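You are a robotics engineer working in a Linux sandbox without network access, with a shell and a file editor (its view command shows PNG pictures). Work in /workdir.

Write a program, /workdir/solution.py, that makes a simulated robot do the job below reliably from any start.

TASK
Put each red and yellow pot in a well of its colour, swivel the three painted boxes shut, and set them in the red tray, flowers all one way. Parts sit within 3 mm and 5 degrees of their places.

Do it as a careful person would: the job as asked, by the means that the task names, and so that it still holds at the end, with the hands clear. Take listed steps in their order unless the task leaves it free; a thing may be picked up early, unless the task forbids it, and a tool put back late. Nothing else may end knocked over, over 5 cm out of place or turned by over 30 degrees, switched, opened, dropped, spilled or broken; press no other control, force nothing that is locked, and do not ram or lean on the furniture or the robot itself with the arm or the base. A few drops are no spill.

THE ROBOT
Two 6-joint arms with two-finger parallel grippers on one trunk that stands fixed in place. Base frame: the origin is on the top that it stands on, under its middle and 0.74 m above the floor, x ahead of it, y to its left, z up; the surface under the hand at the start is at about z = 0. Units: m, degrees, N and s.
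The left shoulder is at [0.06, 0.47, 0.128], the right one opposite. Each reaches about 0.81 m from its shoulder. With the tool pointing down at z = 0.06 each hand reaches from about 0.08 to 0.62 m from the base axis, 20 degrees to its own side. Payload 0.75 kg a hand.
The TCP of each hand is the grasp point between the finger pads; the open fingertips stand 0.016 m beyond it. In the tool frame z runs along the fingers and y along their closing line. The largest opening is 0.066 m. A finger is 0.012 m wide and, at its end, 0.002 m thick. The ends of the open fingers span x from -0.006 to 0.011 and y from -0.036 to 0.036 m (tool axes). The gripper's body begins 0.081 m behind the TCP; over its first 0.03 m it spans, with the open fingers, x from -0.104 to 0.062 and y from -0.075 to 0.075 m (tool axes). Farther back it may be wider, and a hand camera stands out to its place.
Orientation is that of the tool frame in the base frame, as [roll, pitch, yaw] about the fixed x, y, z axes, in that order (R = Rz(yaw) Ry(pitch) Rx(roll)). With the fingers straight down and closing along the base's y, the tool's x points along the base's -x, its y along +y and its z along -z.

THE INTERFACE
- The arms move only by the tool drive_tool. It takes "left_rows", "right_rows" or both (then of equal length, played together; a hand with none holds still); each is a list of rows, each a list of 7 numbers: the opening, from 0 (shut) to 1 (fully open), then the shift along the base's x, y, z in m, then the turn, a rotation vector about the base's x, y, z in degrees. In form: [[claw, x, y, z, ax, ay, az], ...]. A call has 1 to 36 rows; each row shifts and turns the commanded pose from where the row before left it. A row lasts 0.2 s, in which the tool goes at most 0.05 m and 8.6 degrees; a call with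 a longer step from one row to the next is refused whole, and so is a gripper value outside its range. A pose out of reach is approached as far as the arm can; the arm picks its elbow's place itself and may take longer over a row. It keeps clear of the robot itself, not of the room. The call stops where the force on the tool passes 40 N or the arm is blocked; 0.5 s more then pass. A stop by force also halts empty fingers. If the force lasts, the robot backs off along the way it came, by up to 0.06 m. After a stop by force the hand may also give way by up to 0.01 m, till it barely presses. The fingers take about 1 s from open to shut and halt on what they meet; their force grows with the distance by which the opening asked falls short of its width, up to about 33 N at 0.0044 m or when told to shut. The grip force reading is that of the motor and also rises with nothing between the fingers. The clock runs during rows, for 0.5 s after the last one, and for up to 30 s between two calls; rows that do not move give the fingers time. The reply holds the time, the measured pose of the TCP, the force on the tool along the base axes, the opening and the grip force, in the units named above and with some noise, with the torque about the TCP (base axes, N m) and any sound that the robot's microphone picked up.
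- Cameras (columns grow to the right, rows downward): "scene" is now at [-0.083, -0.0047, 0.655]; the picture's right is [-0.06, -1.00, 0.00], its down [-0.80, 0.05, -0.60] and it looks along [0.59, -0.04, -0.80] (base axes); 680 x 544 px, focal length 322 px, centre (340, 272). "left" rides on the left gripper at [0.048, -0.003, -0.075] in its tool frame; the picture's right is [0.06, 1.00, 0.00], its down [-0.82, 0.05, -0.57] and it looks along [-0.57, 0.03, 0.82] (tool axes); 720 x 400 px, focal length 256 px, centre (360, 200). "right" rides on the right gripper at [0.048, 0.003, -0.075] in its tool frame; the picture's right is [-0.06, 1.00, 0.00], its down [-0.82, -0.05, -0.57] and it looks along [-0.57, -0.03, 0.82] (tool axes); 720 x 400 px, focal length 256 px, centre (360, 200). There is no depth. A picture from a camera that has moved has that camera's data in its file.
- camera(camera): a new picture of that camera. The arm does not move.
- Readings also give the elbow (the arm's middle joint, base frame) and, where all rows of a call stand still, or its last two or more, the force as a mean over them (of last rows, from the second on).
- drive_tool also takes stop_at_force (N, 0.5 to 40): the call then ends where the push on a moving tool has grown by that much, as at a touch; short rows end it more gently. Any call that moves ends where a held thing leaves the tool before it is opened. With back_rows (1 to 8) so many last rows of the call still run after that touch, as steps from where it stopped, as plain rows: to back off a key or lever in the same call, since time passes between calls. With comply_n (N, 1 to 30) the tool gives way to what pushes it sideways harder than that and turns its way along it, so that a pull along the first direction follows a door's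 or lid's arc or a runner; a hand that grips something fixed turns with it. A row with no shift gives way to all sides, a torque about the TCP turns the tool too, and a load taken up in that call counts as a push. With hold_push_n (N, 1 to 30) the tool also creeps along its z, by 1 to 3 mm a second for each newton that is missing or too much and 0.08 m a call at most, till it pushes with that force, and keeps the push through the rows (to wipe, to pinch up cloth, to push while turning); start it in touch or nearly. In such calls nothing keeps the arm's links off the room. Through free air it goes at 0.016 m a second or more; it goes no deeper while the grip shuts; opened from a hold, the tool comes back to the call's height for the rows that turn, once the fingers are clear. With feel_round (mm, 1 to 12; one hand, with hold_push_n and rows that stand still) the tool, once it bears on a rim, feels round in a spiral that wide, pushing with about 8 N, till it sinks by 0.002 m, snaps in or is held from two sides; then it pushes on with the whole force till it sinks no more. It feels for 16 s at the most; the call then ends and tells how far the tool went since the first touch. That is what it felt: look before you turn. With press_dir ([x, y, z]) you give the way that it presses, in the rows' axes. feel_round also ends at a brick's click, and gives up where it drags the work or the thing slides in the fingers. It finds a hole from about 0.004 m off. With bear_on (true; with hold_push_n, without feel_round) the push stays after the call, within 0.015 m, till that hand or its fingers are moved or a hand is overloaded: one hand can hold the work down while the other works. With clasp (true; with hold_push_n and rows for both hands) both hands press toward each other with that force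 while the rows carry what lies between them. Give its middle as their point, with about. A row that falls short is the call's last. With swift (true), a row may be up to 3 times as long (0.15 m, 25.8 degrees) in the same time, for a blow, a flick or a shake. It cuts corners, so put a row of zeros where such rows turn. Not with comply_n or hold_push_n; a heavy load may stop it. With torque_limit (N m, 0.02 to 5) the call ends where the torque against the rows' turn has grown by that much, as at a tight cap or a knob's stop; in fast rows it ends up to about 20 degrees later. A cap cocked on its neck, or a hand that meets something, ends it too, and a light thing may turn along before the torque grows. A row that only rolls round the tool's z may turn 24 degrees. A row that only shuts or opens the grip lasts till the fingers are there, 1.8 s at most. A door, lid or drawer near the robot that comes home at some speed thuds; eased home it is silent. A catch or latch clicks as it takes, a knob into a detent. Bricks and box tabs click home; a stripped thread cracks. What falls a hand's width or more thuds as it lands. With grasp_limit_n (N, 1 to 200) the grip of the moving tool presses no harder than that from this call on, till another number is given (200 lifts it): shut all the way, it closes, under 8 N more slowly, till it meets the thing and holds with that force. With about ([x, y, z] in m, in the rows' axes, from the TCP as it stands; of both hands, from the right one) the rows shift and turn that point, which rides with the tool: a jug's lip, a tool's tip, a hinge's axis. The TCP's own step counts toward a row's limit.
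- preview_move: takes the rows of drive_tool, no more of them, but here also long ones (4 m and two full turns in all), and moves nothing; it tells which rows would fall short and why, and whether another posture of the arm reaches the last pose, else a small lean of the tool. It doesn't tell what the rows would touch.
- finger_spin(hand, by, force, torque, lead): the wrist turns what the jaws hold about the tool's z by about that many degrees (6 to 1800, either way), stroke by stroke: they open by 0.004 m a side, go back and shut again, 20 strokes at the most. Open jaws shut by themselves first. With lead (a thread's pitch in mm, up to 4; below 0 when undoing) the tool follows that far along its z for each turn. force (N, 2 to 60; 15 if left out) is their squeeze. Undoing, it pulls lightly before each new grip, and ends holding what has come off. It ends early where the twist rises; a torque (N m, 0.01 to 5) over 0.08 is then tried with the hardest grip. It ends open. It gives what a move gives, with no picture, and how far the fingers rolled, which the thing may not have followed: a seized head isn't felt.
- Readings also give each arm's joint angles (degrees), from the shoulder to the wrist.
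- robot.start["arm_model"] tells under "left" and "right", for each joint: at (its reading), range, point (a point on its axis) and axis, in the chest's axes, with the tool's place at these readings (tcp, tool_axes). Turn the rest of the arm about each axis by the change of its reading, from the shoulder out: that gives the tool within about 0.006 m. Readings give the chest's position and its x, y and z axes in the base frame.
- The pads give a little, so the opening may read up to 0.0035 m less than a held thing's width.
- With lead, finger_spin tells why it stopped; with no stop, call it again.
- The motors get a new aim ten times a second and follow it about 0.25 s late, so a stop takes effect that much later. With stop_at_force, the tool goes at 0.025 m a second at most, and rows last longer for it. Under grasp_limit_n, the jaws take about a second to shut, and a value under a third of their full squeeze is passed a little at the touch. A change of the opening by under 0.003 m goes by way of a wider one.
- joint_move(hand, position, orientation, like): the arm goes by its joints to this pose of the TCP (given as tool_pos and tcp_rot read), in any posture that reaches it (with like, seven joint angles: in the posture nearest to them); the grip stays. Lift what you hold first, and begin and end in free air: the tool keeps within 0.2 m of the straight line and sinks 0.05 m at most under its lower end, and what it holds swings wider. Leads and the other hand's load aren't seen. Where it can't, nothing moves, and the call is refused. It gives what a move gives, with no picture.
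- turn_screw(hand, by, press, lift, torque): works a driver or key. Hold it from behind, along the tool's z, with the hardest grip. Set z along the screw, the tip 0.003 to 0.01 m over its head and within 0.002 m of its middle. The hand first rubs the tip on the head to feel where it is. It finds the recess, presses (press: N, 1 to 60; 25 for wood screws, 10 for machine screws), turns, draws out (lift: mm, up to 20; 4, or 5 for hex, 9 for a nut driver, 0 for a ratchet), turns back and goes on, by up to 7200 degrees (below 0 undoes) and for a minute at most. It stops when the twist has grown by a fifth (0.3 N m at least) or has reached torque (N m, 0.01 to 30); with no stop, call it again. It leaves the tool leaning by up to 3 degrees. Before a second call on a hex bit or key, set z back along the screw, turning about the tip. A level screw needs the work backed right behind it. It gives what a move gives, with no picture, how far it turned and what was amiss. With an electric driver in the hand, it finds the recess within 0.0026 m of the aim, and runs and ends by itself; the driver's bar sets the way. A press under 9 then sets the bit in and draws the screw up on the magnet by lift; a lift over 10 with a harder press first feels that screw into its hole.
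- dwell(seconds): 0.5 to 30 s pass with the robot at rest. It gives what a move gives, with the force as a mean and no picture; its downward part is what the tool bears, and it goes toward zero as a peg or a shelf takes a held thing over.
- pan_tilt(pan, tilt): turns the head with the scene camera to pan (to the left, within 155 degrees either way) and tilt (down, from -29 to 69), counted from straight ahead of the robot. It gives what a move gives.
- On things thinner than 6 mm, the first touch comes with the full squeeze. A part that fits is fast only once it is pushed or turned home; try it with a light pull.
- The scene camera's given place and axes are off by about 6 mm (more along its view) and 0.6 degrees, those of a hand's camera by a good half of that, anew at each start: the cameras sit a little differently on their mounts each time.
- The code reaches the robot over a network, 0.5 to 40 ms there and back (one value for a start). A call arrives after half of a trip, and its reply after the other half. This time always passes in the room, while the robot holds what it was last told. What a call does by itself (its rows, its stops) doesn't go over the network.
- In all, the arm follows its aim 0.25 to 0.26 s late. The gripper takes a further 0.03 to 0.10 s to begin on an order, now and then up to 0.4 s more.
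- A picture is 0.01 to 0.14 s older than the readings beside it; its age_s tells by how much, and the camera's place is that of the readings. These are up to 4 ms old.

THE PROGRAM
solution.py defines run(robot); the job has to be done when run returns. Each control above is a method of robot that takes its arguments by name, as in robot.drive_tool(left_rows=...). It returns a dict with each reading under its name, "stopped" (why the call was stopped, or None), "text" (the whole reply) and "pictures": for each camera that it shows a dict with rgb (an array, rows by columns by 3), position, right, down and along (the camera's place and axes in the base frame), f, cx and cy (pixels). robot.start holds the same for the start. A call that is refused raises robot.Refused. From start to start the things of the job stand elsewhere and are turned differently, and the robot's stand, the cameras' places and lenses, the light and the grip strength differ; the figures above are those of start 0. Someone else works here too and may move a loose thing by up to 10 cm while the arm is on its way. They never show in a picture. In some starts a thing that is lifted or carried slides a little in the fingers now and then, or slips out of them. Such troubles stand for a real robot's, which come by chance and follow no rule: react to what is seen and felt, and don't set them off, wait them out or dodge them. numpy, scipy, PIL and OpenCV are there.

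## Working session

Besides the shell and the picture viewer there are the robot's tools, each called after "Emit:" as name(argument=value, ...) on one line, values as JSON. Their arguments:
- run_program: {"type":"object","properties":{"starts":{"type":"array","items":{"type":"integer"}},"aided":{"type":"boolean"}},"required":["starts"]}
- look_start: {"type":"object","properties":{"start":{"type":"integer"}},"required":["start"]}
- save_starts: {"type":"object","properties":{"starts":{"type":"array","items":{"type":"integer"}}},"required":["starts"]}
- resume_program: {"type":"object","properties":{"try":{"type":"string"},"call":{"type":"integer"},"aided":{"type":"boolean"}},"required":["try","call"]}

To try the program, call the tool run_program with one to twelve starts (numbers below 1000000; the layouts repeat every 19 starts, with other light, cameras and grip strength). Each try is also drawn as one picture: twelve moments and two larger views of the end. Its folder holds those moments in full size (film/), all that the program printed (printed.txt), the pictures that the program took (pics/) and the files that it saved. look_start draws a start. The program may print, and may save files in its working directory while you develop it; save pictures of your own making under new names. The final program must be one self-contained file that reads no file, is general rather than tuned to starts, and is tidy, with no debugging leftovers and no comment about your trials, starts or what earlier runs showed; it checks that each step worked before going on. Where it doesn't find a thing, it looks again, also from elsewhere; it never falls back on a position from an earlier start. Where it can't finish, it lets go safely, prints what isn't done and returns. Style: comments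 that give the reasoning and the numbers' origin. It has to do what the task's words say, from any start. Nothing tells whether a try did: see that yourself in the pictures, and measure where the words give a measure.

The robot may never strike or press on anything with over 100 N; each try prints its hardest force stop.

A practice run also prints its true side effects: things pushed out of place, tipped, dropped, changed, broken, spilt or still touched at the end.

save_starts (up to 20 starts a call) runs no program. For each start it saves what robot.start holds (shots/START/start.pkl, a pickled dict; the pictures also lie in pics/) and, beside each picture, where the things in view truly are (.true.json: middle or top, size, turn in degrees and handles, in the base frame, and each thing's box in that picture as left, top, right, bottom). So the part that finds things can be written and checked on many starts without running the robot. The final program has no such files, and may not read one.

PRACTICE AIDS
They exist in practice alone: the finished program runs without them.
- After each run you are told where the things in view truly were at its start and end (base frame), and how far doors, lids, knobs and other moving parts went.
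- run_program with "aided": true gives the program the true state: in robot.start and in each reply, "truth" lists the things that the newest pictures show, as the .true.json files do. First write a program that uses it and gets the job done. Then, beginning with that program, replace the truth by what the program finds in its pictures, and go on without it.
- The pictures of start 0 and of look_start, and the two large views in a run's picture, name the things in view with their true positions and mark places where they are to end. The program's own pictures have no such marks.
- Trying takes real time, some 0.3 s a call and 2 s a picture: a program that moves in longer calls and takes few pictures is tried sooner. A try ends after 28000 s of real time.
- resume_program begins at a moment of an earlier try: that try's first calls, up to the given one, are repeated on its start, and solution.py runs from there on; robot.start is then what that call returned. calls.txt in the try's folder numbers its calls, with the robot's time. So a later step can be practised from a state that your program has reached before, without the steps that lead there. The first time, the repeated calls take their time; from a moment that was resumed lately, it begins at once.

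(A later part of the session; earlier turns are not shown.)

```bash
cd /workdir/dev; cat survey.py arm.py
```

```text
# The table is mapped in cells of 4 mm, as far as the arms reach and the leaflets stand.
CELL = 0.004
MAP_X, MAP_Y = np.arange(-0.06, 0.92, CELL), np.arange(-0.72, 0.72, CELL)
CELLS = np.stack(np.meshgrid(MAP_X, MAP_Y, [0.0], indexing="ij"), -1)[:, :, 0]
LEVEL = 0.02                    # height of one layer of the obstacle map
LEAFLET_LEAN = 0.5              # the leaflets recede by 0.6 m per metre of height; a little less is assumed


def cell_of(points):
    return (np.clip(np.rint((points[..., 0] - MAP_X[0]) / CELL), 0, len(MAP_X) - 1).astype(int),
            np.clip(np.rint((points[..., 1] - MAP_Y[0]) / CELL), 0, len(MAP_Y) - 1).astype(int))


def distance_to(mask):
    return cv2.distanceTransform((~mask).astype(np.uint8), cv2.DIST_L2, 5) * CELL


def find_backdrop(view):
    """Cells behind the foot of a leaflet or the wall: there the table is covered over at least
    0.12 by 0.26 m, which is more than any part of the job covers."""
    covered = (view.labels(view.project(CELLS)) != TABLE) & (CELLS[..., 0] > 0.3)
    size = (int(0.26 / CELL) | 1, int(0.12 / CELL) | 1)
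    core = cv2.blur(covered.astype(np.float32), size) > 0.985
    return covered & (cv2.dilate(core.astype(np.uint8), np.ones(size[::-1], np.uint8)) > 0)


def swept(view):
    """Cells where no pot stands, because it would cover cloth that the picture shows."""
    return cv2.blur((view.labels(view.project(CELLS + [0, 0, POT_H / 2])) == TABLE).astype(np.float32), (5, 5)) > 0.2


def peaks(ratings, spots, apart, count):
    """Indices of the best-rated spots that lie apart from each other."""
    chosen, ratings = [], ratings.copy()
    while len(chosen) < count and len(ratings) and ratings.max() > 0:
        chosen.append(ratings.argmax())
        ratings[np.linalg.norm(spots - spots[chosen[-1]], axis=1) < apart] = 0
    return chosen


def spots_showing(view, allowed, classes, z, radius, share, step):
    """Allowed cells round which, at this height, at least the given share has these colours."""
    shown = among(view.labels(view.project(CELLS + [0, 0, z])), classes).astype(np.float32)
    good = allowed & (cv2.blur(shown, (int(2 * radius / CELL) | 1,) * 2) >= share)
    return CELLS[::step, ::step][good[::step, ::step]]


def polish(view, thing, radius, turn_range):
    """The best-rated place and turn near those of the thing, and that rating."""
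    spots = grid(thing.at, radius, radius / 4, thing.at[2])
    ratings, yaws = search(view, thing.probes(view.fringe()), spots, thing.yaw + np.linspace(-1, 1, 7 if turn_range else 1) * turn_range)
    best = ratings > ratings.max() - 0.02
    return thing.moved(spots[best].mean(0), yaws[best].mean()), ratings.max()


def likely(view, thing, radius, turn_range, count):
    """Several well-rated places and turns near those of the thing, as (rating, thing), the best first."""
    spots = grid(thing.at, radius, 0.004, thing.at[2])
    turns = [0.0] if thing.round else np.linspace(-turn_range, turn_range, 5 + 2 * int(turn_range / 0.1))
    ratings, yaws = search(view, thing.probes(view.fringe()), spots, thing.yaw + np.array(turns))
    return [(ratings[k], thing.moved(spots[k], yaws[k])) for k in peaks(ratings, spots, 0.006, count)]


def settle(view, thing):
    """The thing with its edges fitted to the scene picture, and the share of them that fit."""
    def pose(x):
        return view.axes @ rz(x[2]), view.axes @ (np.r_[x[:2], thing.at[2]] - view.place), x[3]

    fit = Fit(view, thing.edges, pose, np.r_[thing.at[:2], thing.yaw, thing.lid],
              np.diag([0.004, 0.004, 0.08, 0.1]) ** 2, (3, 2, 1.5, 1.5))
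    return thing.moved(np.r_[fit.x[:2], thing.at[2]], wrap(fit.x[2]), fit.x[3]), fit.share


def find_boxes(view, allowed, lids, count):
    """Up to so many boxes, with their lids near one of these angles."""
    near_wood = among(view.labels(view.project(CELLS + [0, 0, BOX_TOP])), PALE).astype(np.float32)
    allowed = allowed & (cv2.blur(near_wood, (15, 15)) > 0.12)
    spots = spots_showing(view, allowed, set(VISIBLE) - {TABLE}, BOX_TOP, 0.014, 0.75, 2)
    found = []
    for lid in lids if len(spots) else []:
        ratings, yaws = search(view, box_probes(lid, view.fringe()), spots, np.radians(np.arange(0, 360, 7.5)))
        for k in peaks(ratings, spots, 0.03, 7):
            box, _ = polish(view, Box(spots[k], yaws[k], lid), 0.006, 0.1)
            box, rating = polish(view, box, 0.003, 0.04)
            if rating > 0.62:
                box, box.share = settle(view, box.facing(view))
                box.rating = rating
                # A lid alone passes for a shut box, so an open one is credited with its larger area.
                if box.share > 0.42:
                    found.append(((rating - 0.5) * box.share * (1 + np.clip(box.lid, 0, 1.2)), box))
    boxes = []
    for _, box in sorted(found, key=lambda pair: -pair[0]):
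        middles = np.array([block[0] for block in box.blocks()])
        if len(boxes) < count and all(gap_to(other.blocks(), middles).min() > 0.012 for other in boxes):
            boxes.append(box)
    return boxes


def find_tray(view, allowed):
    spots = spots_showing(view, allowed, (RED,), TRAY_TOP, 0.08, 0.08, 2)
    if not len(spots):
        return None
    ratings, yaws = search(view, tray_probes(view.fringe()), spots, np.radians(np.arange(-90, 90, 5)))
    tray, rating = polish(view, Tray(spots[ratings.argmax()], yaws[ratings.argmax()]), 0.008, 0.06)
    tray, tray.share = settle(view, tray)
    tray.rating = rating
    return tray if rating > 0.45 else None


def find_pots(view, allowed, colour):
    """Everything that looks like a pot of this colour, the likeliest first."""
    spots = spots_showing(view, allowed, (colour,), POT_H / 2, 0.012, 0.2, 1)
    pots = []
    for k in peaks(rate(view, pot_probes(colour), spots, 0.0), spots, 0.026, 8):
        pot, rating = polish(view, Pot(spots[k], colour), 0.004, 0.0)
        pot, pot.share = settle(view, pot)
        pot.rating = rating
        if rating > 0.3:
            pots.append(pot)
    return sorted(pots, key=lambda pot: -pot.rating)


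def gap_to(blocks, points):
    """Distance of each point from the nearest block; below zero inside one."""
    gap = np.full(points.shape[:-1], 1.0)
    for middle, yaw, half, rounding, top in blocks:
        beyond = np.abs((points[..., :2] - middle[:2]) @ rz(yaw)[:2, :2]) - half
        flat = np.hypot(*np.moveaxis(np.maximum(beyond, 0), -1, 0)) + np.minimum(beyond.max(-1), 0) - rounding
        gap = np.minimum(gap, np.maximum(flat, points[..., 2] - top))
    return gap
DOWN = np.diag([-1.0, 1.0, -1.0])       # the tool pointing down, its camera looking toward +x
UP = np.array([0.0, 0.0, 1.0])
FULL_OPENING = 0.066
HAND_LENGTH = 0.216                     # from the fingertips back to the wrist's centre, in the arm model
STRETCH = 0.606                         # from the shoulder to the wrist with the elbow straight, likewise

# A joint stays put until its aim is this far away (friction over stiffness, from small test moves).
PLAY = np.radians([0.28, 0.52, 0.45, 0.12, 0.12, 0.22])
# Spread of the hand's height and tilts about the calibrated arm model, from looks all over the table.
SCATTER = np.diag([0.0007, 0.006, 0.006]) ** 2


class Trouble(Exception):
    """A step did not work out; the caller lets go safely and looks at the table afresh."""


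def attitude(yaw, lean=0.0):
    """Tool rotation: the camera looks toward yaw, and the fingers lean that way from the vertical."""
    return rz(yaw) @ turn([0.0, -lean, 0.0]) @ DOWN


def heading(R):
    return np.arctan2(-R[0, 1], R[1, 1])


def raised(pose, by):
    return pose[0] + by * UP, pose[1]


class Arm:
    """One arm. Its poses are (point between the fingertips, tool rotation), corrected by what the camera taught."""

    def __init__(self, robot, side):
        self.robot, self.side = robot, side
        self.sign = 1.0 if side == "left" else -1.0
        self.chain = Chain(robot.start["arm_model"][side], np.array(robot.start["chest position"]))
        self.read(robot.start)
        self.claw = self.opening
        # The hand starts out commanded straight down, and hangs a little below that.
        p, R = self.chain.forward(self.q)
        self.aim = self.chain.inverse(p + 0.004 * UP, attitude(heading(R)) if R[2, 2] < -0.998 else R, self.q)
        self.sag = self.aim - self.q
        # Unknown errors of the readings: six joint zeros, then a shift and a turn in the tool's frame.
        # The task gives their effect: some millimetres and 2 to 6 degrees at the fingertips.
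        self.error = np.zeros(12)
        self.doubt = np.diag(np.r_[np.radians([0.6, 0.6, 0.6, 2.5, 2.5, 3.0]), [0.002] * 3, [0.007] * 3] ** 2)
        # The arm's base turn and shift against the scene camera's map, which is itself off by 6 mm and 0.6 degrees.
        self.shift, self.map_doubt = np.zeros(3), np.diag([0.025, 0.008, 0.008]) ** 2
        view = View(robot.start["pictures"][side])
        self.optics = view.axes @ R
        self.mount = locate_mount(view, R.T @ (view.place - p), self.optics, self.opening)[0]
        self.load, self.hold = None, None       # the thing held, and its (R, t) from the fingertips in the tool's axes
        self.parked = False

    def read(self, reply):
        """The tool's pose is read more finely than the joints, so they are worked out from it."""
        rough = np.radians(np.array(reply[self.side + "_joint angles"])[[0, 1, 3, 4, 5, 6]])
        R = Rotation.from_euler("xyz", reply[self.side + "_tcp_rot"], degrees=True).as_matrix()
        q = self.chain.inverse(np.array(reply[self.side + "_tool_pos"]), R, rough)
        self.q = rough if q is None else q
        self.opening = reply[self.side + "_opening"]

    def pose(self):
        p, R = self.chain.forward(self.q + self.error[:6])
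        return p + R @ (TIP + self.error[6:9]) + self.shift, R @ turn(self.error[9:])

    def solve(self, pose, near=None):
        """Joint readings for a pose, or None if it lies beyond the joints' ranges."""
        R = pose[1] @ turn(-self.error[9:])
        if near is None:
            bearing = self.polar(pose[0])[0]
            near = np.array([-self.sign * bearing, 0.3, 1.5, 0.0, 1.3, self.sign * wrap(heading(R) - bearing)])
        q = self.chain.inverse(pose[0] - self.shift - R @ (TIP + self.error[6:9]), R, near + self.error[:6])
        if q is None:
            return None
        q = q - self.error[:6]
        margin = np.radians([3, 3, 7, 3, 3, 3])         # a nearly straight elbow cannot be steered finely
        inside = ((q > self.chain.range[:, 0] + margin) & (q < self.chain.range[:, 1] - margin)).all()
        return q if inside and q[4] > 0.2 else None     # a straight wrist would have to flip over

    def angles(self, poses):
        """Joint readings along a way that starts where the arm is, or None."""
        angles = [self.q]
        for pose in poses:
            angles.append(self.solve(pose, angles[-1]))
            if angles[-1] is None:
                return None
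        return angles[1:]

    def polar(self, point):
        d = point[..., :2] - self.chain.shoulder[:2]
        return np.arctan2(d[..., 1], d[..., 0]), np.linalg.norm(d, axis=-1)

    def stretch(self, tips, turns):
        return np.linalg.norm(tips - self.shift - HAND_LENGTH * turns[..., 2] - self.chain.shoulder, axis=-1)

    def line(self, a, b, pace, bow=0.0):
        """Poses from a to b, one for each row, easing in and out. The way runs round the shoulder (drawn in
        by bow at its middle), and the wrist turns the way that its range allows."""
        ends = []
        for p, R in (a, b):
            bearing, radius = self.polar(p)
            yaw = bearing + wrap(heading(R) - bearing)
            ends.append(np.r_[bearing, radius, p[2], yaw, rotvec(rz(-yaw) @ R @ DOWN)])
        change = ends[1] - ends[0]
        length = np.linalg.norm([change[0] * max(ends[0][1], ends[1][1]), abs(change[1]) + np.pi * bow, change[2]])
        count = int(np.ceil(1.3 * max(length / pace, np.linalg.norm(change[3:]) / 0.135, 0.01)))
        even, poses = np.arange(1, count + 1) / count, []
        for s in even - 0.28 * np.sin(2 * np.pi * even) / (2 * np.pi):
            bearing, radius, z, yaw, *tilt = ends[0] + s * change
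            radius -= bow * np.sin(np.pi * s)
            flat = self.chain.shoulder[:2] + radius * np.array([np.cos(bearing), np.sin(bearing)])
            poses.append((np.r_[flat, z], rz(yaw) @ turn(tilt) @ DOWN))
        return poses

    def rows(self, aims):
        """drive_tool rows that lead the joints' aim through these angles; a row allows 0.05 m and 8.6 degrees."""
        rows, (p, R) = [], self.chain.forward(self.aim)
        for aim in aims:
            p2, R2 = self.chain.forward(aim)
            shift, spin = p2 - p, np.degrees(rotvec(R2 @ R.T))
            parts = int(max(np.linalg.norm(shift) / 0.049, np.linalg.norm(spin) / 8.5)) + 1
            rows += [[float(v) for v in np.r_[min(self.claw / FULL_OPENING, 1.0), shift / parts, spin / parts]]] * parts
            p, R = p2, R2
        self.aim = aims[-1]
        return rows

    def send(self, rows):
        self.parked = False
        for first in range(0, len(rows), 36):
            reply = self.robot.drive_tool(**{self.side + "_rows": rows[first:first + 36]})
            self.read(reply)
            stop = reply["stopped"] or ("out of reach" if "out of reach" in reply["text"] else None)
            if stop:
                self.aim = self.q + self.sag        # the command ended somewhere unknown, close to where the arm is
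                log("STOP", self.side, reply["text"][:400].replace("\n", " | "), self.opening)  # DEV
            if self.load and (stop or self.opening < 0.02):
                self.read(self.robot.dwell(seconds=1.0))        # time for empty fingers to shut
                if not self.holding():
                    name, self.load = self.load.name, None
                    raise Trouble("the %s slipped out of the %s hand" % (name, self.side))
            if stop:
                raise Trouble("the %s arm was stopped: %s" % (self.side, stop))

    def holding(self):
        """The pads give by up to 3.5 mm; a wider reading means that the thing sits askew."""
        return -0.006 < self.opening - self.load.width < 0.003

    def jaws(self, opening):
        self.claw = opening
        self.send(self.rows([self.aim]))

    def drive(self, poses, free=True):
        """Go through the poses. Every joint's aim leads by its play, and is centred again at the end,
        so that the arm does not creep. A free move also shows how far the joints sag."""
        angles, aims, last, lead = self.angles(poses), [], self.q, np.zeros(6)
        if angles is None:
            raise Trouble("the %s arm cannot reach a pose" % self.side)
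        for q in angles:
            moved = np.abs(q - last) > np.radians(0.04)
            lead = np.where(moved, PLAY * np.sign(q - last), lead)
            last = np.where(moved, q, last)
            aims.append(last + self.sag + lead)
        far = np.abs(last - self.q).max() > 0.2
        self.send(self.rows(aims + [aims[-1], last + self.sag]))
        log("  drive %d" % len(poses), (self.pose()[0] - poses[-1][0]) * 1000, np.degrees(last - self.q), "sag", np.degrees(self.sag))  # DEV
        if free:
            # After a long way the miss is mostly a change of sag; after a short one it is mostly chance.
            self.sag = self.sag + (0.8 if far else 0.35) * np.clip(last - self.q, -0.03, 0.03)

    def go(self, pose, pace=0.02, free=True):
        self.drive(self.line(self.pose(), pose, pace), free)

    def trim(self, pose, tolerance):
        """Bring the fingertips within the tolerance of a pose close by. The big joints jump by 2 mm
        once they move at all, so the last millimetres are made by tilting the wrist."""
        for _ in range(4):
            tip, R = self.pose()
            miss, twist = pose[0] - tip, wrap(heading(pose[1]) - heading(R))
            tilt = np.linalg.norm(rotvec(rz(twist) @ R @ pose[1].T))
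            if abs(miss[2]) > 0.0022 or np.linalg.norm(miss[:2]) > 0.0035 or tilt > 0.025:
                self.go(pose, 0.008)
            elif max(np.linalg.norm(miss[:2]), abs(twist) * BOX_HALF[0]) > tolerance:
                lever = HAND_LENGTH * R[:, 2]
                swing = np.cross(lever, miss * [1, 1, 0]) / HAND_LENGTH ** 2
                self.drive([(tip + np.cross(swing, lever), rz(twist) @ turn(swing) @ R)])
            else:
                break

    def points(self):
        """The outside of the hand and of what it holds, from the fingertips in the tool's axes."""
        points = hand_points(max(self.opening, self.claw))
        if self.load:
            points = np.vstack([points, self.load.skin() @ self.hold[0].T + self.hold[1]])
        return points

    def see(self):
        """A picture with the fingers and their load blanked out. It also shows how the load sits."""
        tip, R = self.pose()
        picture = self.robot.camera(camera=self.side)["pictures"][self.side]
        view = View(picture, tip + R @ (self.mount - TIP), self.optics @ R.T)
        dev_picture(self, view, picture)  # DEV
        for side in (-1, 1):
            view.hide(view.pixel((finger_outline(self.opening, side) - self.mount) @ self.optics.T), 4)
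        if self.load:
            self.follow_load(view)
            for solid in self.load.solids():
                pixels = view.pixel((solid @ self.hold[0].T + self.hold[1] + TIP - self.mount) @ self.optics.T)
                view.hide(pixels[hull(pixels)], 3)
        return view

    def follow_load(self, view):
        """A held thing can slide along the pads and pivot between them, but hardly move otherwise."""
        def held(x):
            return turn(x[3:6]) @ self.hold[0], turn(x[3:6]) @ self.hold[1] + x[:3]

        def pose(x):
            R, t = held(x)
            return self.optics @ R, self.optics @ (t + TIP - self.mount), x[6]

        guess = np.r_[np.zeros(6), self.load.lid]
        spread = np.diag([0.004, 0.0008, 0.004, 0.06 if self.load.round else 0.012, 0.12, 0.01, 0.02]) ** 2
        fit = max((Fit(view, self.load.edges, pose, guess, spread, reaches) for reaches in ((6, 4, 2.5, 2), (24, 16, 10, 6, 4, 2.5, 2))),
                  key=lambda fit: fit.merit)
        dev_fit("hold " + self.load.name, view, self.load.edges, pose, fit, fit.x * [1000, 1000, 1000, 57.3, 57.3, 57.3, 57.3])  # DEV
        if fit.share > 0.4:
            self.hold, self.load.lid = held(fit.x), fit.x[6]

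    def measure(self, view, guesses, level):
        """The thing as this picture shows it near the best of the guesses, or None. If it stands level, its size
        and slant in the picture also tell the hand's true height and tilt, which refines the arm's errors."""
        tip, R = self.pose()
        effect = np.c_[self.chain.jacobian(self.q + self.error[:6]), block_diag(R, R)][2:5]
        expected = effect @ self.doubt @ effect.T + SCATTER if level else np.diag([0.008, 0.12, 0.12]) ** 2
        spread = block_diag(np.diag([0.008, 0.008, 0.1, 0.06]) ** 2, expected)

        def pose(x, z):
            correction = turn([x[5], x[6], 0.0])
            axes = view.axes @ correction.T
            place = tip + x[4] * UP + correction @ (view.place - tip)
            return axes @ rz(x[2]), axes @ (np.r_[x[:2], z] - place), x[3]

        fits = [(Fit(view, thing.edges, functools.partial(pose, z=thing.at[2]), np.r_[thing.at[:2], thing.yaw, thing.lid, 0, 0, 0],
                     spread, (12, 8, 5, 3, 2)), thing) for thing in guesses]
        fit, thing = max(fits, key=lambda pair: pair[0].merit)
        dev_fit(thing.name + "-Q" * getattr(thing, "quarters", 0), view, thing.edges, functools.partial(pose, z=thing.at[2]), fit, np.r_[fit.x * [1000, 1000, 57.3, 57.3, 1000, 57.3, 57.3], fit.sigma[:3] * [1000, 1000, 57.3]])  # DEV
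        if fit.share < thing.least_share or fit.found < 15:
            return None
        if level and not thing.round and fit.share > 0.65:
            gain = self.doubt @ effect.T @ np.linalg.inv(expected)
            self.error = self.error + gain @ fit.x[4:]
            self.doubt = self.doubt - gain @ (expected - fit.covariance[4:, 4:]) @ gain.T
            self.relocate(view)
        turned, at, lid = fit.pose
        seen = thing.moved(view.place + view.axes.T @ at, heading(view.axes.T @ turned), lid)
        seen.turn = view.axes.T @ turned
        return seen

    def relocate(self, view):
        tip, R = self.pose()
        view.place, view.axes = tip + R @ (self.mount - TIP), self.optics @ R.T

    def register(self, view, seen, known):
        """Draw the arm's idea of the table toward the scene camera's, by a thing that both have seen,
        so that obstacles are where the map has them. Returns the thing seen, in the new terms."""
        effect = np.c_[np.cross(self.chain.axes[0], seen.at - self.chain.shoulder)[:2], np.eye(2)]
        self.map_doubt = self.map_doubt + np.diag([0.0, 0.002, 0.002]) ** 2     # the two maps differ in scale too
        expected, miss = effect @ self.map_doubt @ effect.T + np.eye(2) * 0.0025 ** 2, (known.at - seen.at)[:2]
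        if miss @ np.linalg.solve(expected, miss) > 3.5 ** 2:                    # it has been moved meanwhile
            return seen
        gain = self.map_doubt @ effect.T @ np.linalg.inv(expected)
        change, place, axes = gain @ miss, view.place, view.axes
        self.error[0] += change[0]
        self.shift[:2] += change[1:]
        self.map_doubt = self.map_doubt - gain @ effect @ self.map_doubt
        self.relocate(view)
        swing = view.axes.T @ axes
        seen.at, seen.turn = view.place + swing @ (seen.at - place), swing @ seen.turn
        seen.yaw = heading(seen.turn)
        return seen
```

```bash
cd /workdir/dev; cat table.py plan.py
```

```text
def robot_blocks():
    """The head's pole with its foot, and each arm's turret with its plate, as the cameras show them."""
    def post(x, y, radius, top):
        return np.array([x, y, 0.0]), 0.0, np.zeros(2), radius, top

    return [post(0, 0, 0.052, 0.06), post(0, 0, 0.035, 1.0)] + [
        post(0.06, y, radius, top) for y in (-0.47, 0.47) for radius, top in ((0.115, 0.016), (0.085, 0.19))]


class Table:
    """Where the things of the job stand, and how much room the others leave, as the scene camera last saw it."""

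    def __init__(self):
        self.boxes, self.pots, self.tray = [], [], None
        self.unseen = []            # boxes that are known but were not found this time
        self.doubtful = []          # blobs that may be partly hidden pots
        self.spotted = []           # pots that a hand's camera found and the scene camera may not see
        self.toppled = []           # pots that a hand's camera found not to stand upright
        self.searched = np.zeros(CELLS.shape[:2], bool)     # cells that a hand's camera has searched for pots
        self.clear = np.ones((1, len(MAP_X), len(MAP_Y)), np.float32)

    def things(self):
        return self.boxes + self.pots + ([self.tray] if self.tray else [])

    def wanted(self, colour):
        return 3 - sum(box.filled[colour] for box in self.boxes + self.unseen)

    def note(self, pot, seen):
        """Keep in mind how a close look showed a pot to lie; None if it has been taken away."""
        self.toppled = [other for other in self.toppled if other.apart(pot) > 0.02]
        if seen and seen.quarters:
            self.toppled.append(seen.moved(pot.at))

    def survey(self, view):
        backdrop = find_backdrop(view)
        self.allowed = (distance_to(backdrop) > 0.012) & (gap_to(robot_blocks(), CELLS) > 0.005)
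        self.survey_boxes(view, self.survey_tray(view))
        if self.tray:
            self.tray.hide_in(view, 1)
        self.survey_pots(view)
        self.unswept = ~swept(view)
        for thing in self.things():
            thing.hide_in(view, 3)
        self.map_clutter(view, backdrop)

    def survey_tray(self, view):
        """Finds the tray, and returns the boxes that were left in its pockets and whose lids still show there."""
        before, self.tray = self.tray, find_tray(view, self.allowed)
        if not (before and self.tray):
            return []
        self.tray.yaw = wrap(self.tray.yaw + np.pi * (np.cos(self.tray.yaw - before.yaw) < 0))
        lid = np.vstack([along(rectangle(BOX_HALF - inset, LID_TOP), 0.008)[0] for inset in (0.004, 0.010)])
        stayed = []
        for box in self.boxes:
            there = box.following(before, self.tray)
            if box.pocket is not None and box.shut and among(view.labels(view.project(there.world(lid))), PALE).mean() > 0.7:
                stayed.append(box)
                box.at, box.yaw = there.at, there.yaw
        return stayed

    def survey_boxes(self, view, stayed):
        for box in stayed:
            box.hide_in(view, 1)
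        known, count = [box for box in self.boxes + self.unseen if box not in stayed], 3 - len(stayed)
        found = find_boxes(view, self.allowed, {round(max(box.lid, 0.0) * 5) / 5 for box in known} or {LID_OPEN}, count) if count else []
        if len(found) < count or any(box.rating < 0.82 for box in found):
            found = find_boxes(view, self.allowed, np.radians([0, 12, 25, 40, 55, 70, 85, 100, 115, 130]), count)
        # What close looks have shown of a box goes over to the one found that has changed least from it.
        slots = known + [None] * (count - len(known))
        order = min(itertools.permutations(slots), key=lambda order: sum(
            0.2 if old is None else box.apart(old) + 0.05 * abs(box.lid - old.lid) for box, old in zip(found, order)))
        for box, old in zip(found, order):
            if old:
                box.filled, box.checked, box.shut = old.filled, old.checked, old.shut and box.lid < 0.15
                if box.shut:
                    box.lid = 0.0
            box.hide_in(view, 1)
            self.relate(box)
        self.boxes, self.unseen = stayed + found, [old for old in order[len(found):] if old]

    def relate(self, box):
        """Whether a box is in a pocket, which then places it better than the picture does, or lies on the tray otherwise."""
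        if self.tray:
            box.on_tray = gap_to(self.tray.blocks(), box.world(prism(BOX_HALF, 0.0, 0.0))).min() < -0.008
            for index in range(3):
                if np.linalg.norm((self.tray.pocket(index) - box.at)[:2]) < 0.012 and abs(np.sin(box.yaw - self.tray.yaw)) < 0.15:
                    box.pocket, box.at = index, self.tray.pocket(index)
                    box.yaw = wrap(self.tray.yaw + np.pi * (np.cos(box.yaw - self.tray.yaw) < 0))
        if box.on_tray and box.pocket is None:
            box.at[2] = TRAY_TOP - 0.004

    def survey_pots(self, view):
        self.pots, self.doubtful = [], []
        self.spotted = [pot for pot in self.spotted
                        if (view.labels(view.project(pot.world(ring(0.008, POT_H / 2, 8)))) == TABLE).mean() < 0.7]
        for colour in WELL_X:
            blobs = find_pots(view, self.allowed, colour)
            # The brass nut and the red bead are the nearest look-alikes; their edges fit far worse.
            sure = [pot for pot in blobs if pot.rating > (0.75 if pot.share > 0.68 else 0.92)]
            sure += [pot for pot in self.spotted if pot.colour == colour and all(pot.apart(other) > 0.025 for other in sure)]
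            self.pots += [next((other.moved(pot.at) for other in self.toppled if pot.apart(other) < 0.02), pot) for pot in sure]
            self.doubtful += [pot for pot in blobs if all(pot.apart(other) > 0.025 for other in sure)]

    def missing(self, colour):
        return self.wanted(colour) - sum(pot.colour == colour for pot in self.pots)

    def hiding_place(self, near):
        """The likeliest place that is left for a missing pot, or None: a blob of its colour or a patch of table that
        no camera has seen, best by a box or by the places given."""
        bodies = [block for thing in self.things() for block in thing.blocks()[:1]] + robot_blocks()
        hidden = self.unswept & self.allowed & (gap_to(bodies, CELLS) > 0.013) & (self.clear[0] > 0.008)
        size = cv2.blur((hidden & ~self.searched).astype(np.float32), (7, 7))
        for blob in self.doubtful:
            if self.missing(blob.colour) > 0:
                hidden[cell_of(blob.at)], size[cell_of(blob.at)] = True, 1.0 + blob.rating
        reach = np.minimum(*(np.linalg.norm(CELLS - [0.06, y, 0.0], axis=2) for y in (-0.47, 0.47)))
        away = gap_to([block for box in self.boxes for block in box.blocks()] + [block for thing in near for block in thing.blocks()], CELLS)
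        merit = np.where(hidden & ~self.searched & (size > 0.08) & (reach < 0.66) & (CELLS[..., 0] > 0.0),
                         size - 15 * np.maximum(away, 0), -np.inf)
        return CELLS[np.unravel_index(merit.argmax(), merit.shape)] if merit.max() > -np.inf else None

    def map_clutter(self, view, backdrop):
        """For each layer, the distance to whatever else hides the table. Such a thing may stand as tall as the
        picture allows, except that the leaflets lean back. Dark pixels are the robot itself or shadows."""
        def strange(z):
            return among(view.labels(view.project(CELLS + z * UP)), (OTHER, WOOD, RED, YELLOW, WHITE))

        cloth = np.argwhere(view.labels(view.project(CELLS)) == TABLE)[:, ::-1].astype(np.int32)
        on_table = cv2.fillConvexPoly(np.zeros(backdrop.shape, np.uint8), cv2.convexHull(cloth), 1) > 0
        solid = strange(0.0) & on_table & ~backdrop & (CELLS[..., 0] > 0.0) & (gap_to(robot_blocks(), CELLS) > 0.02)
        solid = cv2.morphologyEx(solid.astype(np.uint8), cv2.MORPH_OPEN, np.ones((3, 3), np.uint8)) > 0
        behind_foot = np.cumsum(backdrop, 0) * CELL
        layers = []
        for z in np.arange(0, 0.3, LEVEL):
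            solid &= strange(z)
            layers.append(distance_to(solid | (backdrop & (behind_foot > LEAFLET_LEAN * z))))
        self.clear = np.minimum(np.array(layers + [np.ones_like(layers[0])]), 1.0)

    def blocks(self, without=()):
        return robot_blocks() + [block for thing in self.things() if thing not in without for block in thing.blocks()]

    def room(self, points, blocks):
        """Distance of each point from the nearest obstacle."""
        layer = np.clip(points[..., 2] / LEVEL, 0, len(self.clear) - 1).astype(int)
        return np.minimum(self.clear[(layer,) + cell_of(points)], gap_to(blocks, points))
HOVER = 0.06            # the first look is from this far above a grip, where a whole box is in view
SHUT = np.radians(2.0)  # a lid counts as shut within this; the task allows 5 degrees
YAWS = np.radians(np.arange(0, 360, 15))
# Where the closed fingers bear on an opened lid: 75 mm from the pivot, at the lid's middle height.
PUSH = np.array([0.030, BOX_HALF[1] + 0.007, 0.030])


class Grip:
    """How a hand takes a thing: the point that its axis passes through, its yaw from the thing's, its lean,
    its opening on the way down, and its lean on letting go. Grips of one family carry the thing alike."""

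    def __init__(self, point, yaw, lean, opening, cost, family, release=None):
        self.point, self.yaw, self.lean, self.opening = np.array(point), yaw, np.radians(lean), opening
        self.release = self.lean if release is None else np.radians(release)
        self.cost, self.family = cost + 0.012 * abs(lean), family

    def pose(self, thing, lean=None):
        R = attitude(thing.yaw + self.yaw, self.lean if lean is None else lean)
        return thing.world(self.point) + 0.0035 * R[:, 2], R        # the pads reach past the point


# A pot is held round its belly, from any side. A box is held across its width, above the tray's rim
# and best a little toward the camera, which then sees the near end and the tray beyond it.
POT_GRIPS = [Grip((0, 0, POT_H / 2), yaw, lean, opening, cost, lean)
             for yaw in YAWS for lean in (0, 12, 24, 34) for opening, cost in ((0.048, 0.0), (0.041, 0.25))]
# To turn a pot, the hand leans both ways as far as its body stays 20 mm clear of the table. A lying pot
# rights itself from 30 degrees on, so a smaller lean will do where room is short.
INVERTED_GRIPS = [Grip((0, 0, POT_H / 2), yaw, lean, 0.048, 0.0, (yaw, lean), release)
                  for yaw in YAWS for lean, release in ((-35, 50), (46, -38))]
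LYING_GRIPS = [Grip((0, 0, POT_R), yaw, lean, 0.052, cost, (yaw, lean), release)
               for yaw, lean, release, cost in ((0.0, -38, 46, 0.0), (0.0, -15, 46, 0.5), (np.pi, 50, -35, 0.0), (np.pi, 25, -35, 0.5))]
BOX_GRIPS = [Grip((x * np.cos(yaw), 0, z), yaw, lean, opening, a + b + c, (yaw, lean))
             for yaw in (0.0, np.pi) for lean in (0, 10, -10, 20, -20, 32, -32)
             for x, a in ((-0.014, 0.0), (0.0, 0.1), (0.014, 0.15), (-0.028, 0.3))
             for z, b in ((0.0175, 0.0), (0.0235, 0.3)) for opening, c in ((0.063, 0.0), (0.056, 0.2))]


class Move:
    """An arm takes a thing to a target, which may be given relative to an anchor: a box or the tray."""

    def __init__(self, merit, arm, thing, grip, target, anchor):
        self.merit, self.arm, self.thing, self.grip, self.target, self.anchor = merit, arm, thing, grip, target, anchor


def push_path(box, yaw, lean):
    """Poses of the closed fingers, from beside the lid round its arc. The box turns along by
    about a seventh of the way, so the arc goes on beyond shut."""
    R = attitude(yaw, lean)
    angles = np.linspace(box.lid, -0.08 - 0.07 * box.lid, 4 + int(box.lid / 0.11))
    points = [swivel(PUSH + [0, 0.012, 0], box.lid)] + [swivel(PUSH, angle) for angle in angles]
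    return [(box.world(point) + 0.008 * R[:, 2], R) for point in points]


def sweep(lid):
    """Points that a lid and the fingers behind it pass through in shutting."""
    rim = np.array([[0.052, y, BOX_TOP + 0.003] for y in (-0.025, 0.0, 0.025)] + [[0.0, 0.025, BOX_TOP + 0.003], [0.03, 0.05, BOX_TOP + 0.003]])
    return np.vstack([swivel(rim, angle) for angle in np.linspace(-0.3, lid, 3 + int(max(lid, 0) / 0.2))])


class Planner:
    """Chooses the hand, grip and places that leave the most room."""

    def __init__(self, table, arms):
        self.table, self.arms = table, arms
        self.snags = []         # (arm, pose) where a step failed; a new try keeps away from them

    def merits(self, arm, poses, openings, blocks):
        """1 for a pose with room and reach to spare, less for tight ones, minus infinity for impossible ones."""
        tips, turns = np.array([p for p, _ in poses]), np.array([R for _, R in poses])
        yaws = np.arctan2(-turns[:, 0, 1], turns[:, 1, 1])
        twist = np.abs(wrap(yaws - arm.polar(tips)[0]))
        stretch = arm.stretch(tips + HOVER * UP, turns)
        # The scene camera misplaces things by up to 15 mm; the hand must still reach them then.
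        possible = (stretch < STRETCH - 0.018) & (twist < 2.75)
        room = np.zeros(len(poses))
        if possible.any():
            hands = np.array([hand_points(opening) for opening in np.broadcast_to(openings, len(poses))[possible]])
            room[possible] = self.table.room(tips[possible, None] + hands @ turns[possible].transpose(0, 2, 1), blocks).min(1)
        merit = np.minimum(room / 0.014, 1.0) - 8 * np.maximum(stretch - 0.55, 0) - 0.04 * twist
        for other, (tip, R) in self.snags:
            if other is arm:
                merit -= 0.4 * ((np.linalg.norm(tips - tip, axis=1) < 0.04) & (np.abs(wrap(yaws - heading(R))) < 0.4))
        return np.where(room > 0.003, merit, -np.inf)

    @staticmethod
    def first_reachable(arm, merits, poses):
        for k in np.argsort(-merits)[:6]:
            if merits[k] > -np.inf and all(arm.solve(raised(poses[k], by)) is not None for by in (0.0, HOVER)):
                return k
        return None

    def grips(self, arm, thing, grips=None):
        """The best grip of each family, with its merit."""
        grips = grips or (POT_GRIPS if thing.round else BOX_GRIPS)
        poses = [grip.pose(thing) for grip in grips]
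        merits = self.merits(arm, poses, [grip.opening for grip in grips], self.table.blocks([thing, self.table.tray] if thing.on_tray else [thing]))
        merits -= [grip.cost for grip in grips]
        best = []
        for family in dict.fromkeys(grip.family for grip in grips):
            k = self.first_reachable(arm, np.where([grip.family == family for grip in grips], merits, -np.inf), poses)
            if k is not None:
                best.append((merits[k], grips[k]))
        return best

    def move(self, arm, thing, grips, targets, anchor=None):
        """The best move to one of the targets, given as (cost, the thing as it shall stand), or None."""
        blocks = self.table.blocks([thing, anchor]) + (anchor.blocks()[1:] if anchor else [])
        best = None
        for merit, grip in sorted(grips, key=lambda pair: -pair[0]) if targets else []:
            if best and best.merit >= merit + 1:
                break
            poses = [grip.pose(target, grip.release) for _, target in targets]
            merits = merit + self.merits(arm, poses, thing.width + 0.007, blocks) - [cost for cost, _ in targets]
            k = self.first_reachable(arm, merits, poses)
            if k is not None and (best is None or merits[k] > best.merit):
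                best = Move(merits[k], arm, thing, grip, targets[k][1], anchor)
        return best

    def into_well(self, arm, pot, grips, box):
        """The pot's foot, which stands 5 mm out of the fingers, ends 2.5 mm down the well. The camera sees
        the box best along its length."""
        mouth = box.well(pot.colour, BOX_TOP - 0.0025)
        moves = [self.move(arm, pot, [(merit, grip)], [(0.15 * abs(np.sin(yaw - box.yaw)), pot.moved(mouth, yaw - grip.yaw))
                                                       for yaw in box.yaw + YAWS], box) for merit, grip in grips]
        return best_of(moves)

    def into_pocket(self, arm, box, grips):
        """The middle pocket comes first, as on the leaflet; the first box sets the flowers' direction."""
        tray, placed = self.table.tray, [other for other in self.table.boxes if other is not box and other.pocket is not None]
        yaws = [yaw for yaw in (tray.yaw, tray.yaw + np.pi) if all(np.cos(yaw - other.yaw) > 0 for other in placed if other.seated)]
        free = [index for index in range(3) if all(other.pocket != index for other in placed)]
        targets = [(0.0 if index == 1 else 0.3, box.moved(tray.pocket(index), yaw)) for index in free for yaw in yaws]
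        return self.move(arm, box, grips, targets, tray)

    def free_places(self, thing, arms, near=None, wanted=0.05):
        """Free places for a thing within easy reach of these arms, as targets, the best first."""
        blocks = self.table.blocks([thing])
        low, high = (self.table.room(CELLS + z * UP, blocks) for z in (0.0, BOX_TOP + 0.003))
        spots = CELLS[::4, ::4].reshape(-1, 3)
        reach = np.array([arm.polar(spots)[1] for arm in arms])
        good = (reach.max(0) < 0.565) & (reach.min(0) > 0.2) & (spots[:, 0] > 0.07) & (np.abs(spots[:, 1] - 0.08) < 0.38)
        spots, reach = spots[good], reach.max(0)[good]
        near = thing.at if near is None else near
        yaws = [0.0] if thing.round else thing.yaw + YAWS
        costs = []
        for yaw in yaws:
            room = low[cell_of(spots[:, None] + thing.skin() @ rz(yaw).T)].min(1)
            if thing.lid > 0.2:
                room = np.minimum(room, 0.012 + high[cell_of(spots[:, None] + sweep(thing.lid) @ rz(yaw).T)].min(1)
                                  + 1.0 * (not thing.filled[RED] or not thing.filled[YELLOW]))
            costs.append(np.where(room > 0.018, 25 * np.maximum(wanted - room, 0) + np.linalg.norm(spots - near, axis=1)
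                                  + 6 * np.maximum(reach - 0.51, 0) + 0.05 * abs(wrap(yaw - thing.yaw)), np.inf))
        costs, places = np.array(costs), []
        while len(places) < 40 and costs.min() < np.inf:
            row, k = np.unravel_index(costs.argmin(), costs.shape)
            places.append((costs[row, k], thing.moved(spots[k], yaws[row])))
            alike = np.abs(wrap(np.array(yaws) - yaws[row])) < 0.3
            costs[np.ix_(alike, np.linalg.norm(spots - spots[k], axis=1) < 0.025)] = np.inf
        return places

    def aside(self, thing, usable=lambda arm, place: True):
        """A move to a free place that passes the test for some arm: the same one or, failing that, the other."""
        grips = {arm: self.grips(arm, thing) for arm in self.arms}
        for hand_over in (False, True):
            moves = []
            for arm in (arm for arm in self.arms if grips[arm]):
                taker = self.arms[1 - self.arms.index(arm)] if hand_over else arm
                if not usable(taker, None):
                    continue
                for cost, place in self.free_places(thing, {arm, taker}):
                    turns = [(cost, place.moved(place.at, yaw)) for yaw in YAWS] if thing.round else [(cost, place)]
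                    move = self.move(arm, thing, grips[arm], turns)
                    if move and self.supposing(thing, place, lambda: usable(taker, place)):
                        moves.append(move)
                        if sum(other.arm is arm for other in moves) >= 3:
                            break
            if moves:
                return best_of(moves)
        return None

    def turn_up(self, arm, pot):
        """A quarter turn that ends at a roomy place, where the next one can start."""
        grips = sorted(self.grips(arm, pot, LYING_GRIPS if pot.quarters == 1 else INVERTED_GRIPS), key=lambda pair: -pair[0])[:4]
        targets = [(cost, Pot(place.at, pot.colour, pot.quarters - 1, yaw))
                   for cost, place in self.free_places(pot, [arm], wanted=0.09)[:8] for yaw in YAWS] if grips else []
        return self.move(arm, pot, grips, targets)

    def look_down(self, box):
        """The best (arm, pose) from which to look into both wells of a box, or None."""
        options = []
        for arm in self.arms:
            bearing, radius = arm.polar(box.at)
            tip = box.at + 0.085 * UP - max(radius - 0.56, 0.0) * rz(bearing)[:, 0]
            turns = [(yaw, lean) for yaw in box.yaw + YAWS[::2] for lean in (0.0, 0.25)]
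            poses = [(tip - 0.015 * rz(yaw)[:, 0] * (lean > 0), attitude(yaw, lean)) for yaw, lean in turns]
            merits = self.merits(arm, poses, FULL_OPENING, self.table.blocks()) - [0.2 * abs(np.cos(yaw - box.yaw)) + lean for yaw, lean in turns]
            k = self.first_reachable(arm, merits, poses)
            if k is not None:
                options.append((merits[k], arm, poses[k]))
        return max(options, key=lambda option: option[0])[1:] if options else None

    def look_at(self, spot):
        """The (arm, pose) from which most of a pot at this spot would show past the boxes, or None."""
        pot = ring(0.012, POT_H / 2, 8) + spot
        views = list(itertools.product(YAWS, (0.0, 0.06, 0.12, 0.17), (0.055, 0.08)))
        poses = [(spot + z * UP - back * rz(yaw)[:, 0], attitude(yaw, 0.25 * (back > 0.1))) for yaw, back, z in views]
        options = []
        for arm in self.arms:
            rays = np.array([tip + R @ (arm.mount - TIP) for tip, R in poses])[:, None] - pot
            blocked = np.zeros(rays.shape[:2], bool)
            for z in (0.012, 0.019, BOX_TOP, 0.03, LID_TOP):
                crossings = (pot + rays * (z - POT_H / 2) / rays[..., 2:]) * [1, 1, 0]
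                blocked |= gap_to([box.blocks()[int(z > BOX_TOP)] for box in self.table.boxes], crossings) < 0.002
            merits = self.merits(arm, poses, FULL_OPENING, self.table.blocks()) - 2 * blocked.mean(1) - [back for _, back, _ in views]
            k = self.first_reachable(arm, merits, poses)
            if k is not None:
                options.append((merits[k], arm, poses[k]))
        return max(options, key=lambda option: option[0])[1:] if options else None

    def supposing(self, thing, place, question):
        """The answer to a question if the thing stood at that place."""
        things = self.table.pots if thing.round else self.table.boxes
        index = things.index(thing)
        things[index], place.pocket, place.on_tray = place, None, False
        try:
            return question()
        finally:
            things[index] = thing

    def push(self, arm, box):
        """The best (merit, arm, yaw, lean) to push a lid shut with, or None."""
        blocks = self.table.blocks([box])
        if self.table.room(box.world(sweep(box.lid)), blocks).min() < 0.008:
            return None
        bearing, options = arm.polar(box.at)[0], []
        for yaw, lean in itertools.product(bearing + np.radians([0, 45, -45, 90, -90, 135, -135]), np.radians([0, 15, 30])):
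            path = push_path(box, yaw, lean)
            poses = path[:1] + path[1::2] + path[-1:]
            options.append((self.merits(arm, poses, 0.0, blocks).min() - 0.6 * lean, arm, yaw, lean, poses))
        for merit, arm, yaw, lean, poses in sorted(options, key=lambda option: -option[0])[:4]:
            if merit > -np.inf and all(arm.solve(pose) is not None for pose in poses):
                return merit, arm, yaw, lean
        return None


def best_of(moves):
    return max(filter(None, moves), key=lambda move: move.merit, default=None)
```

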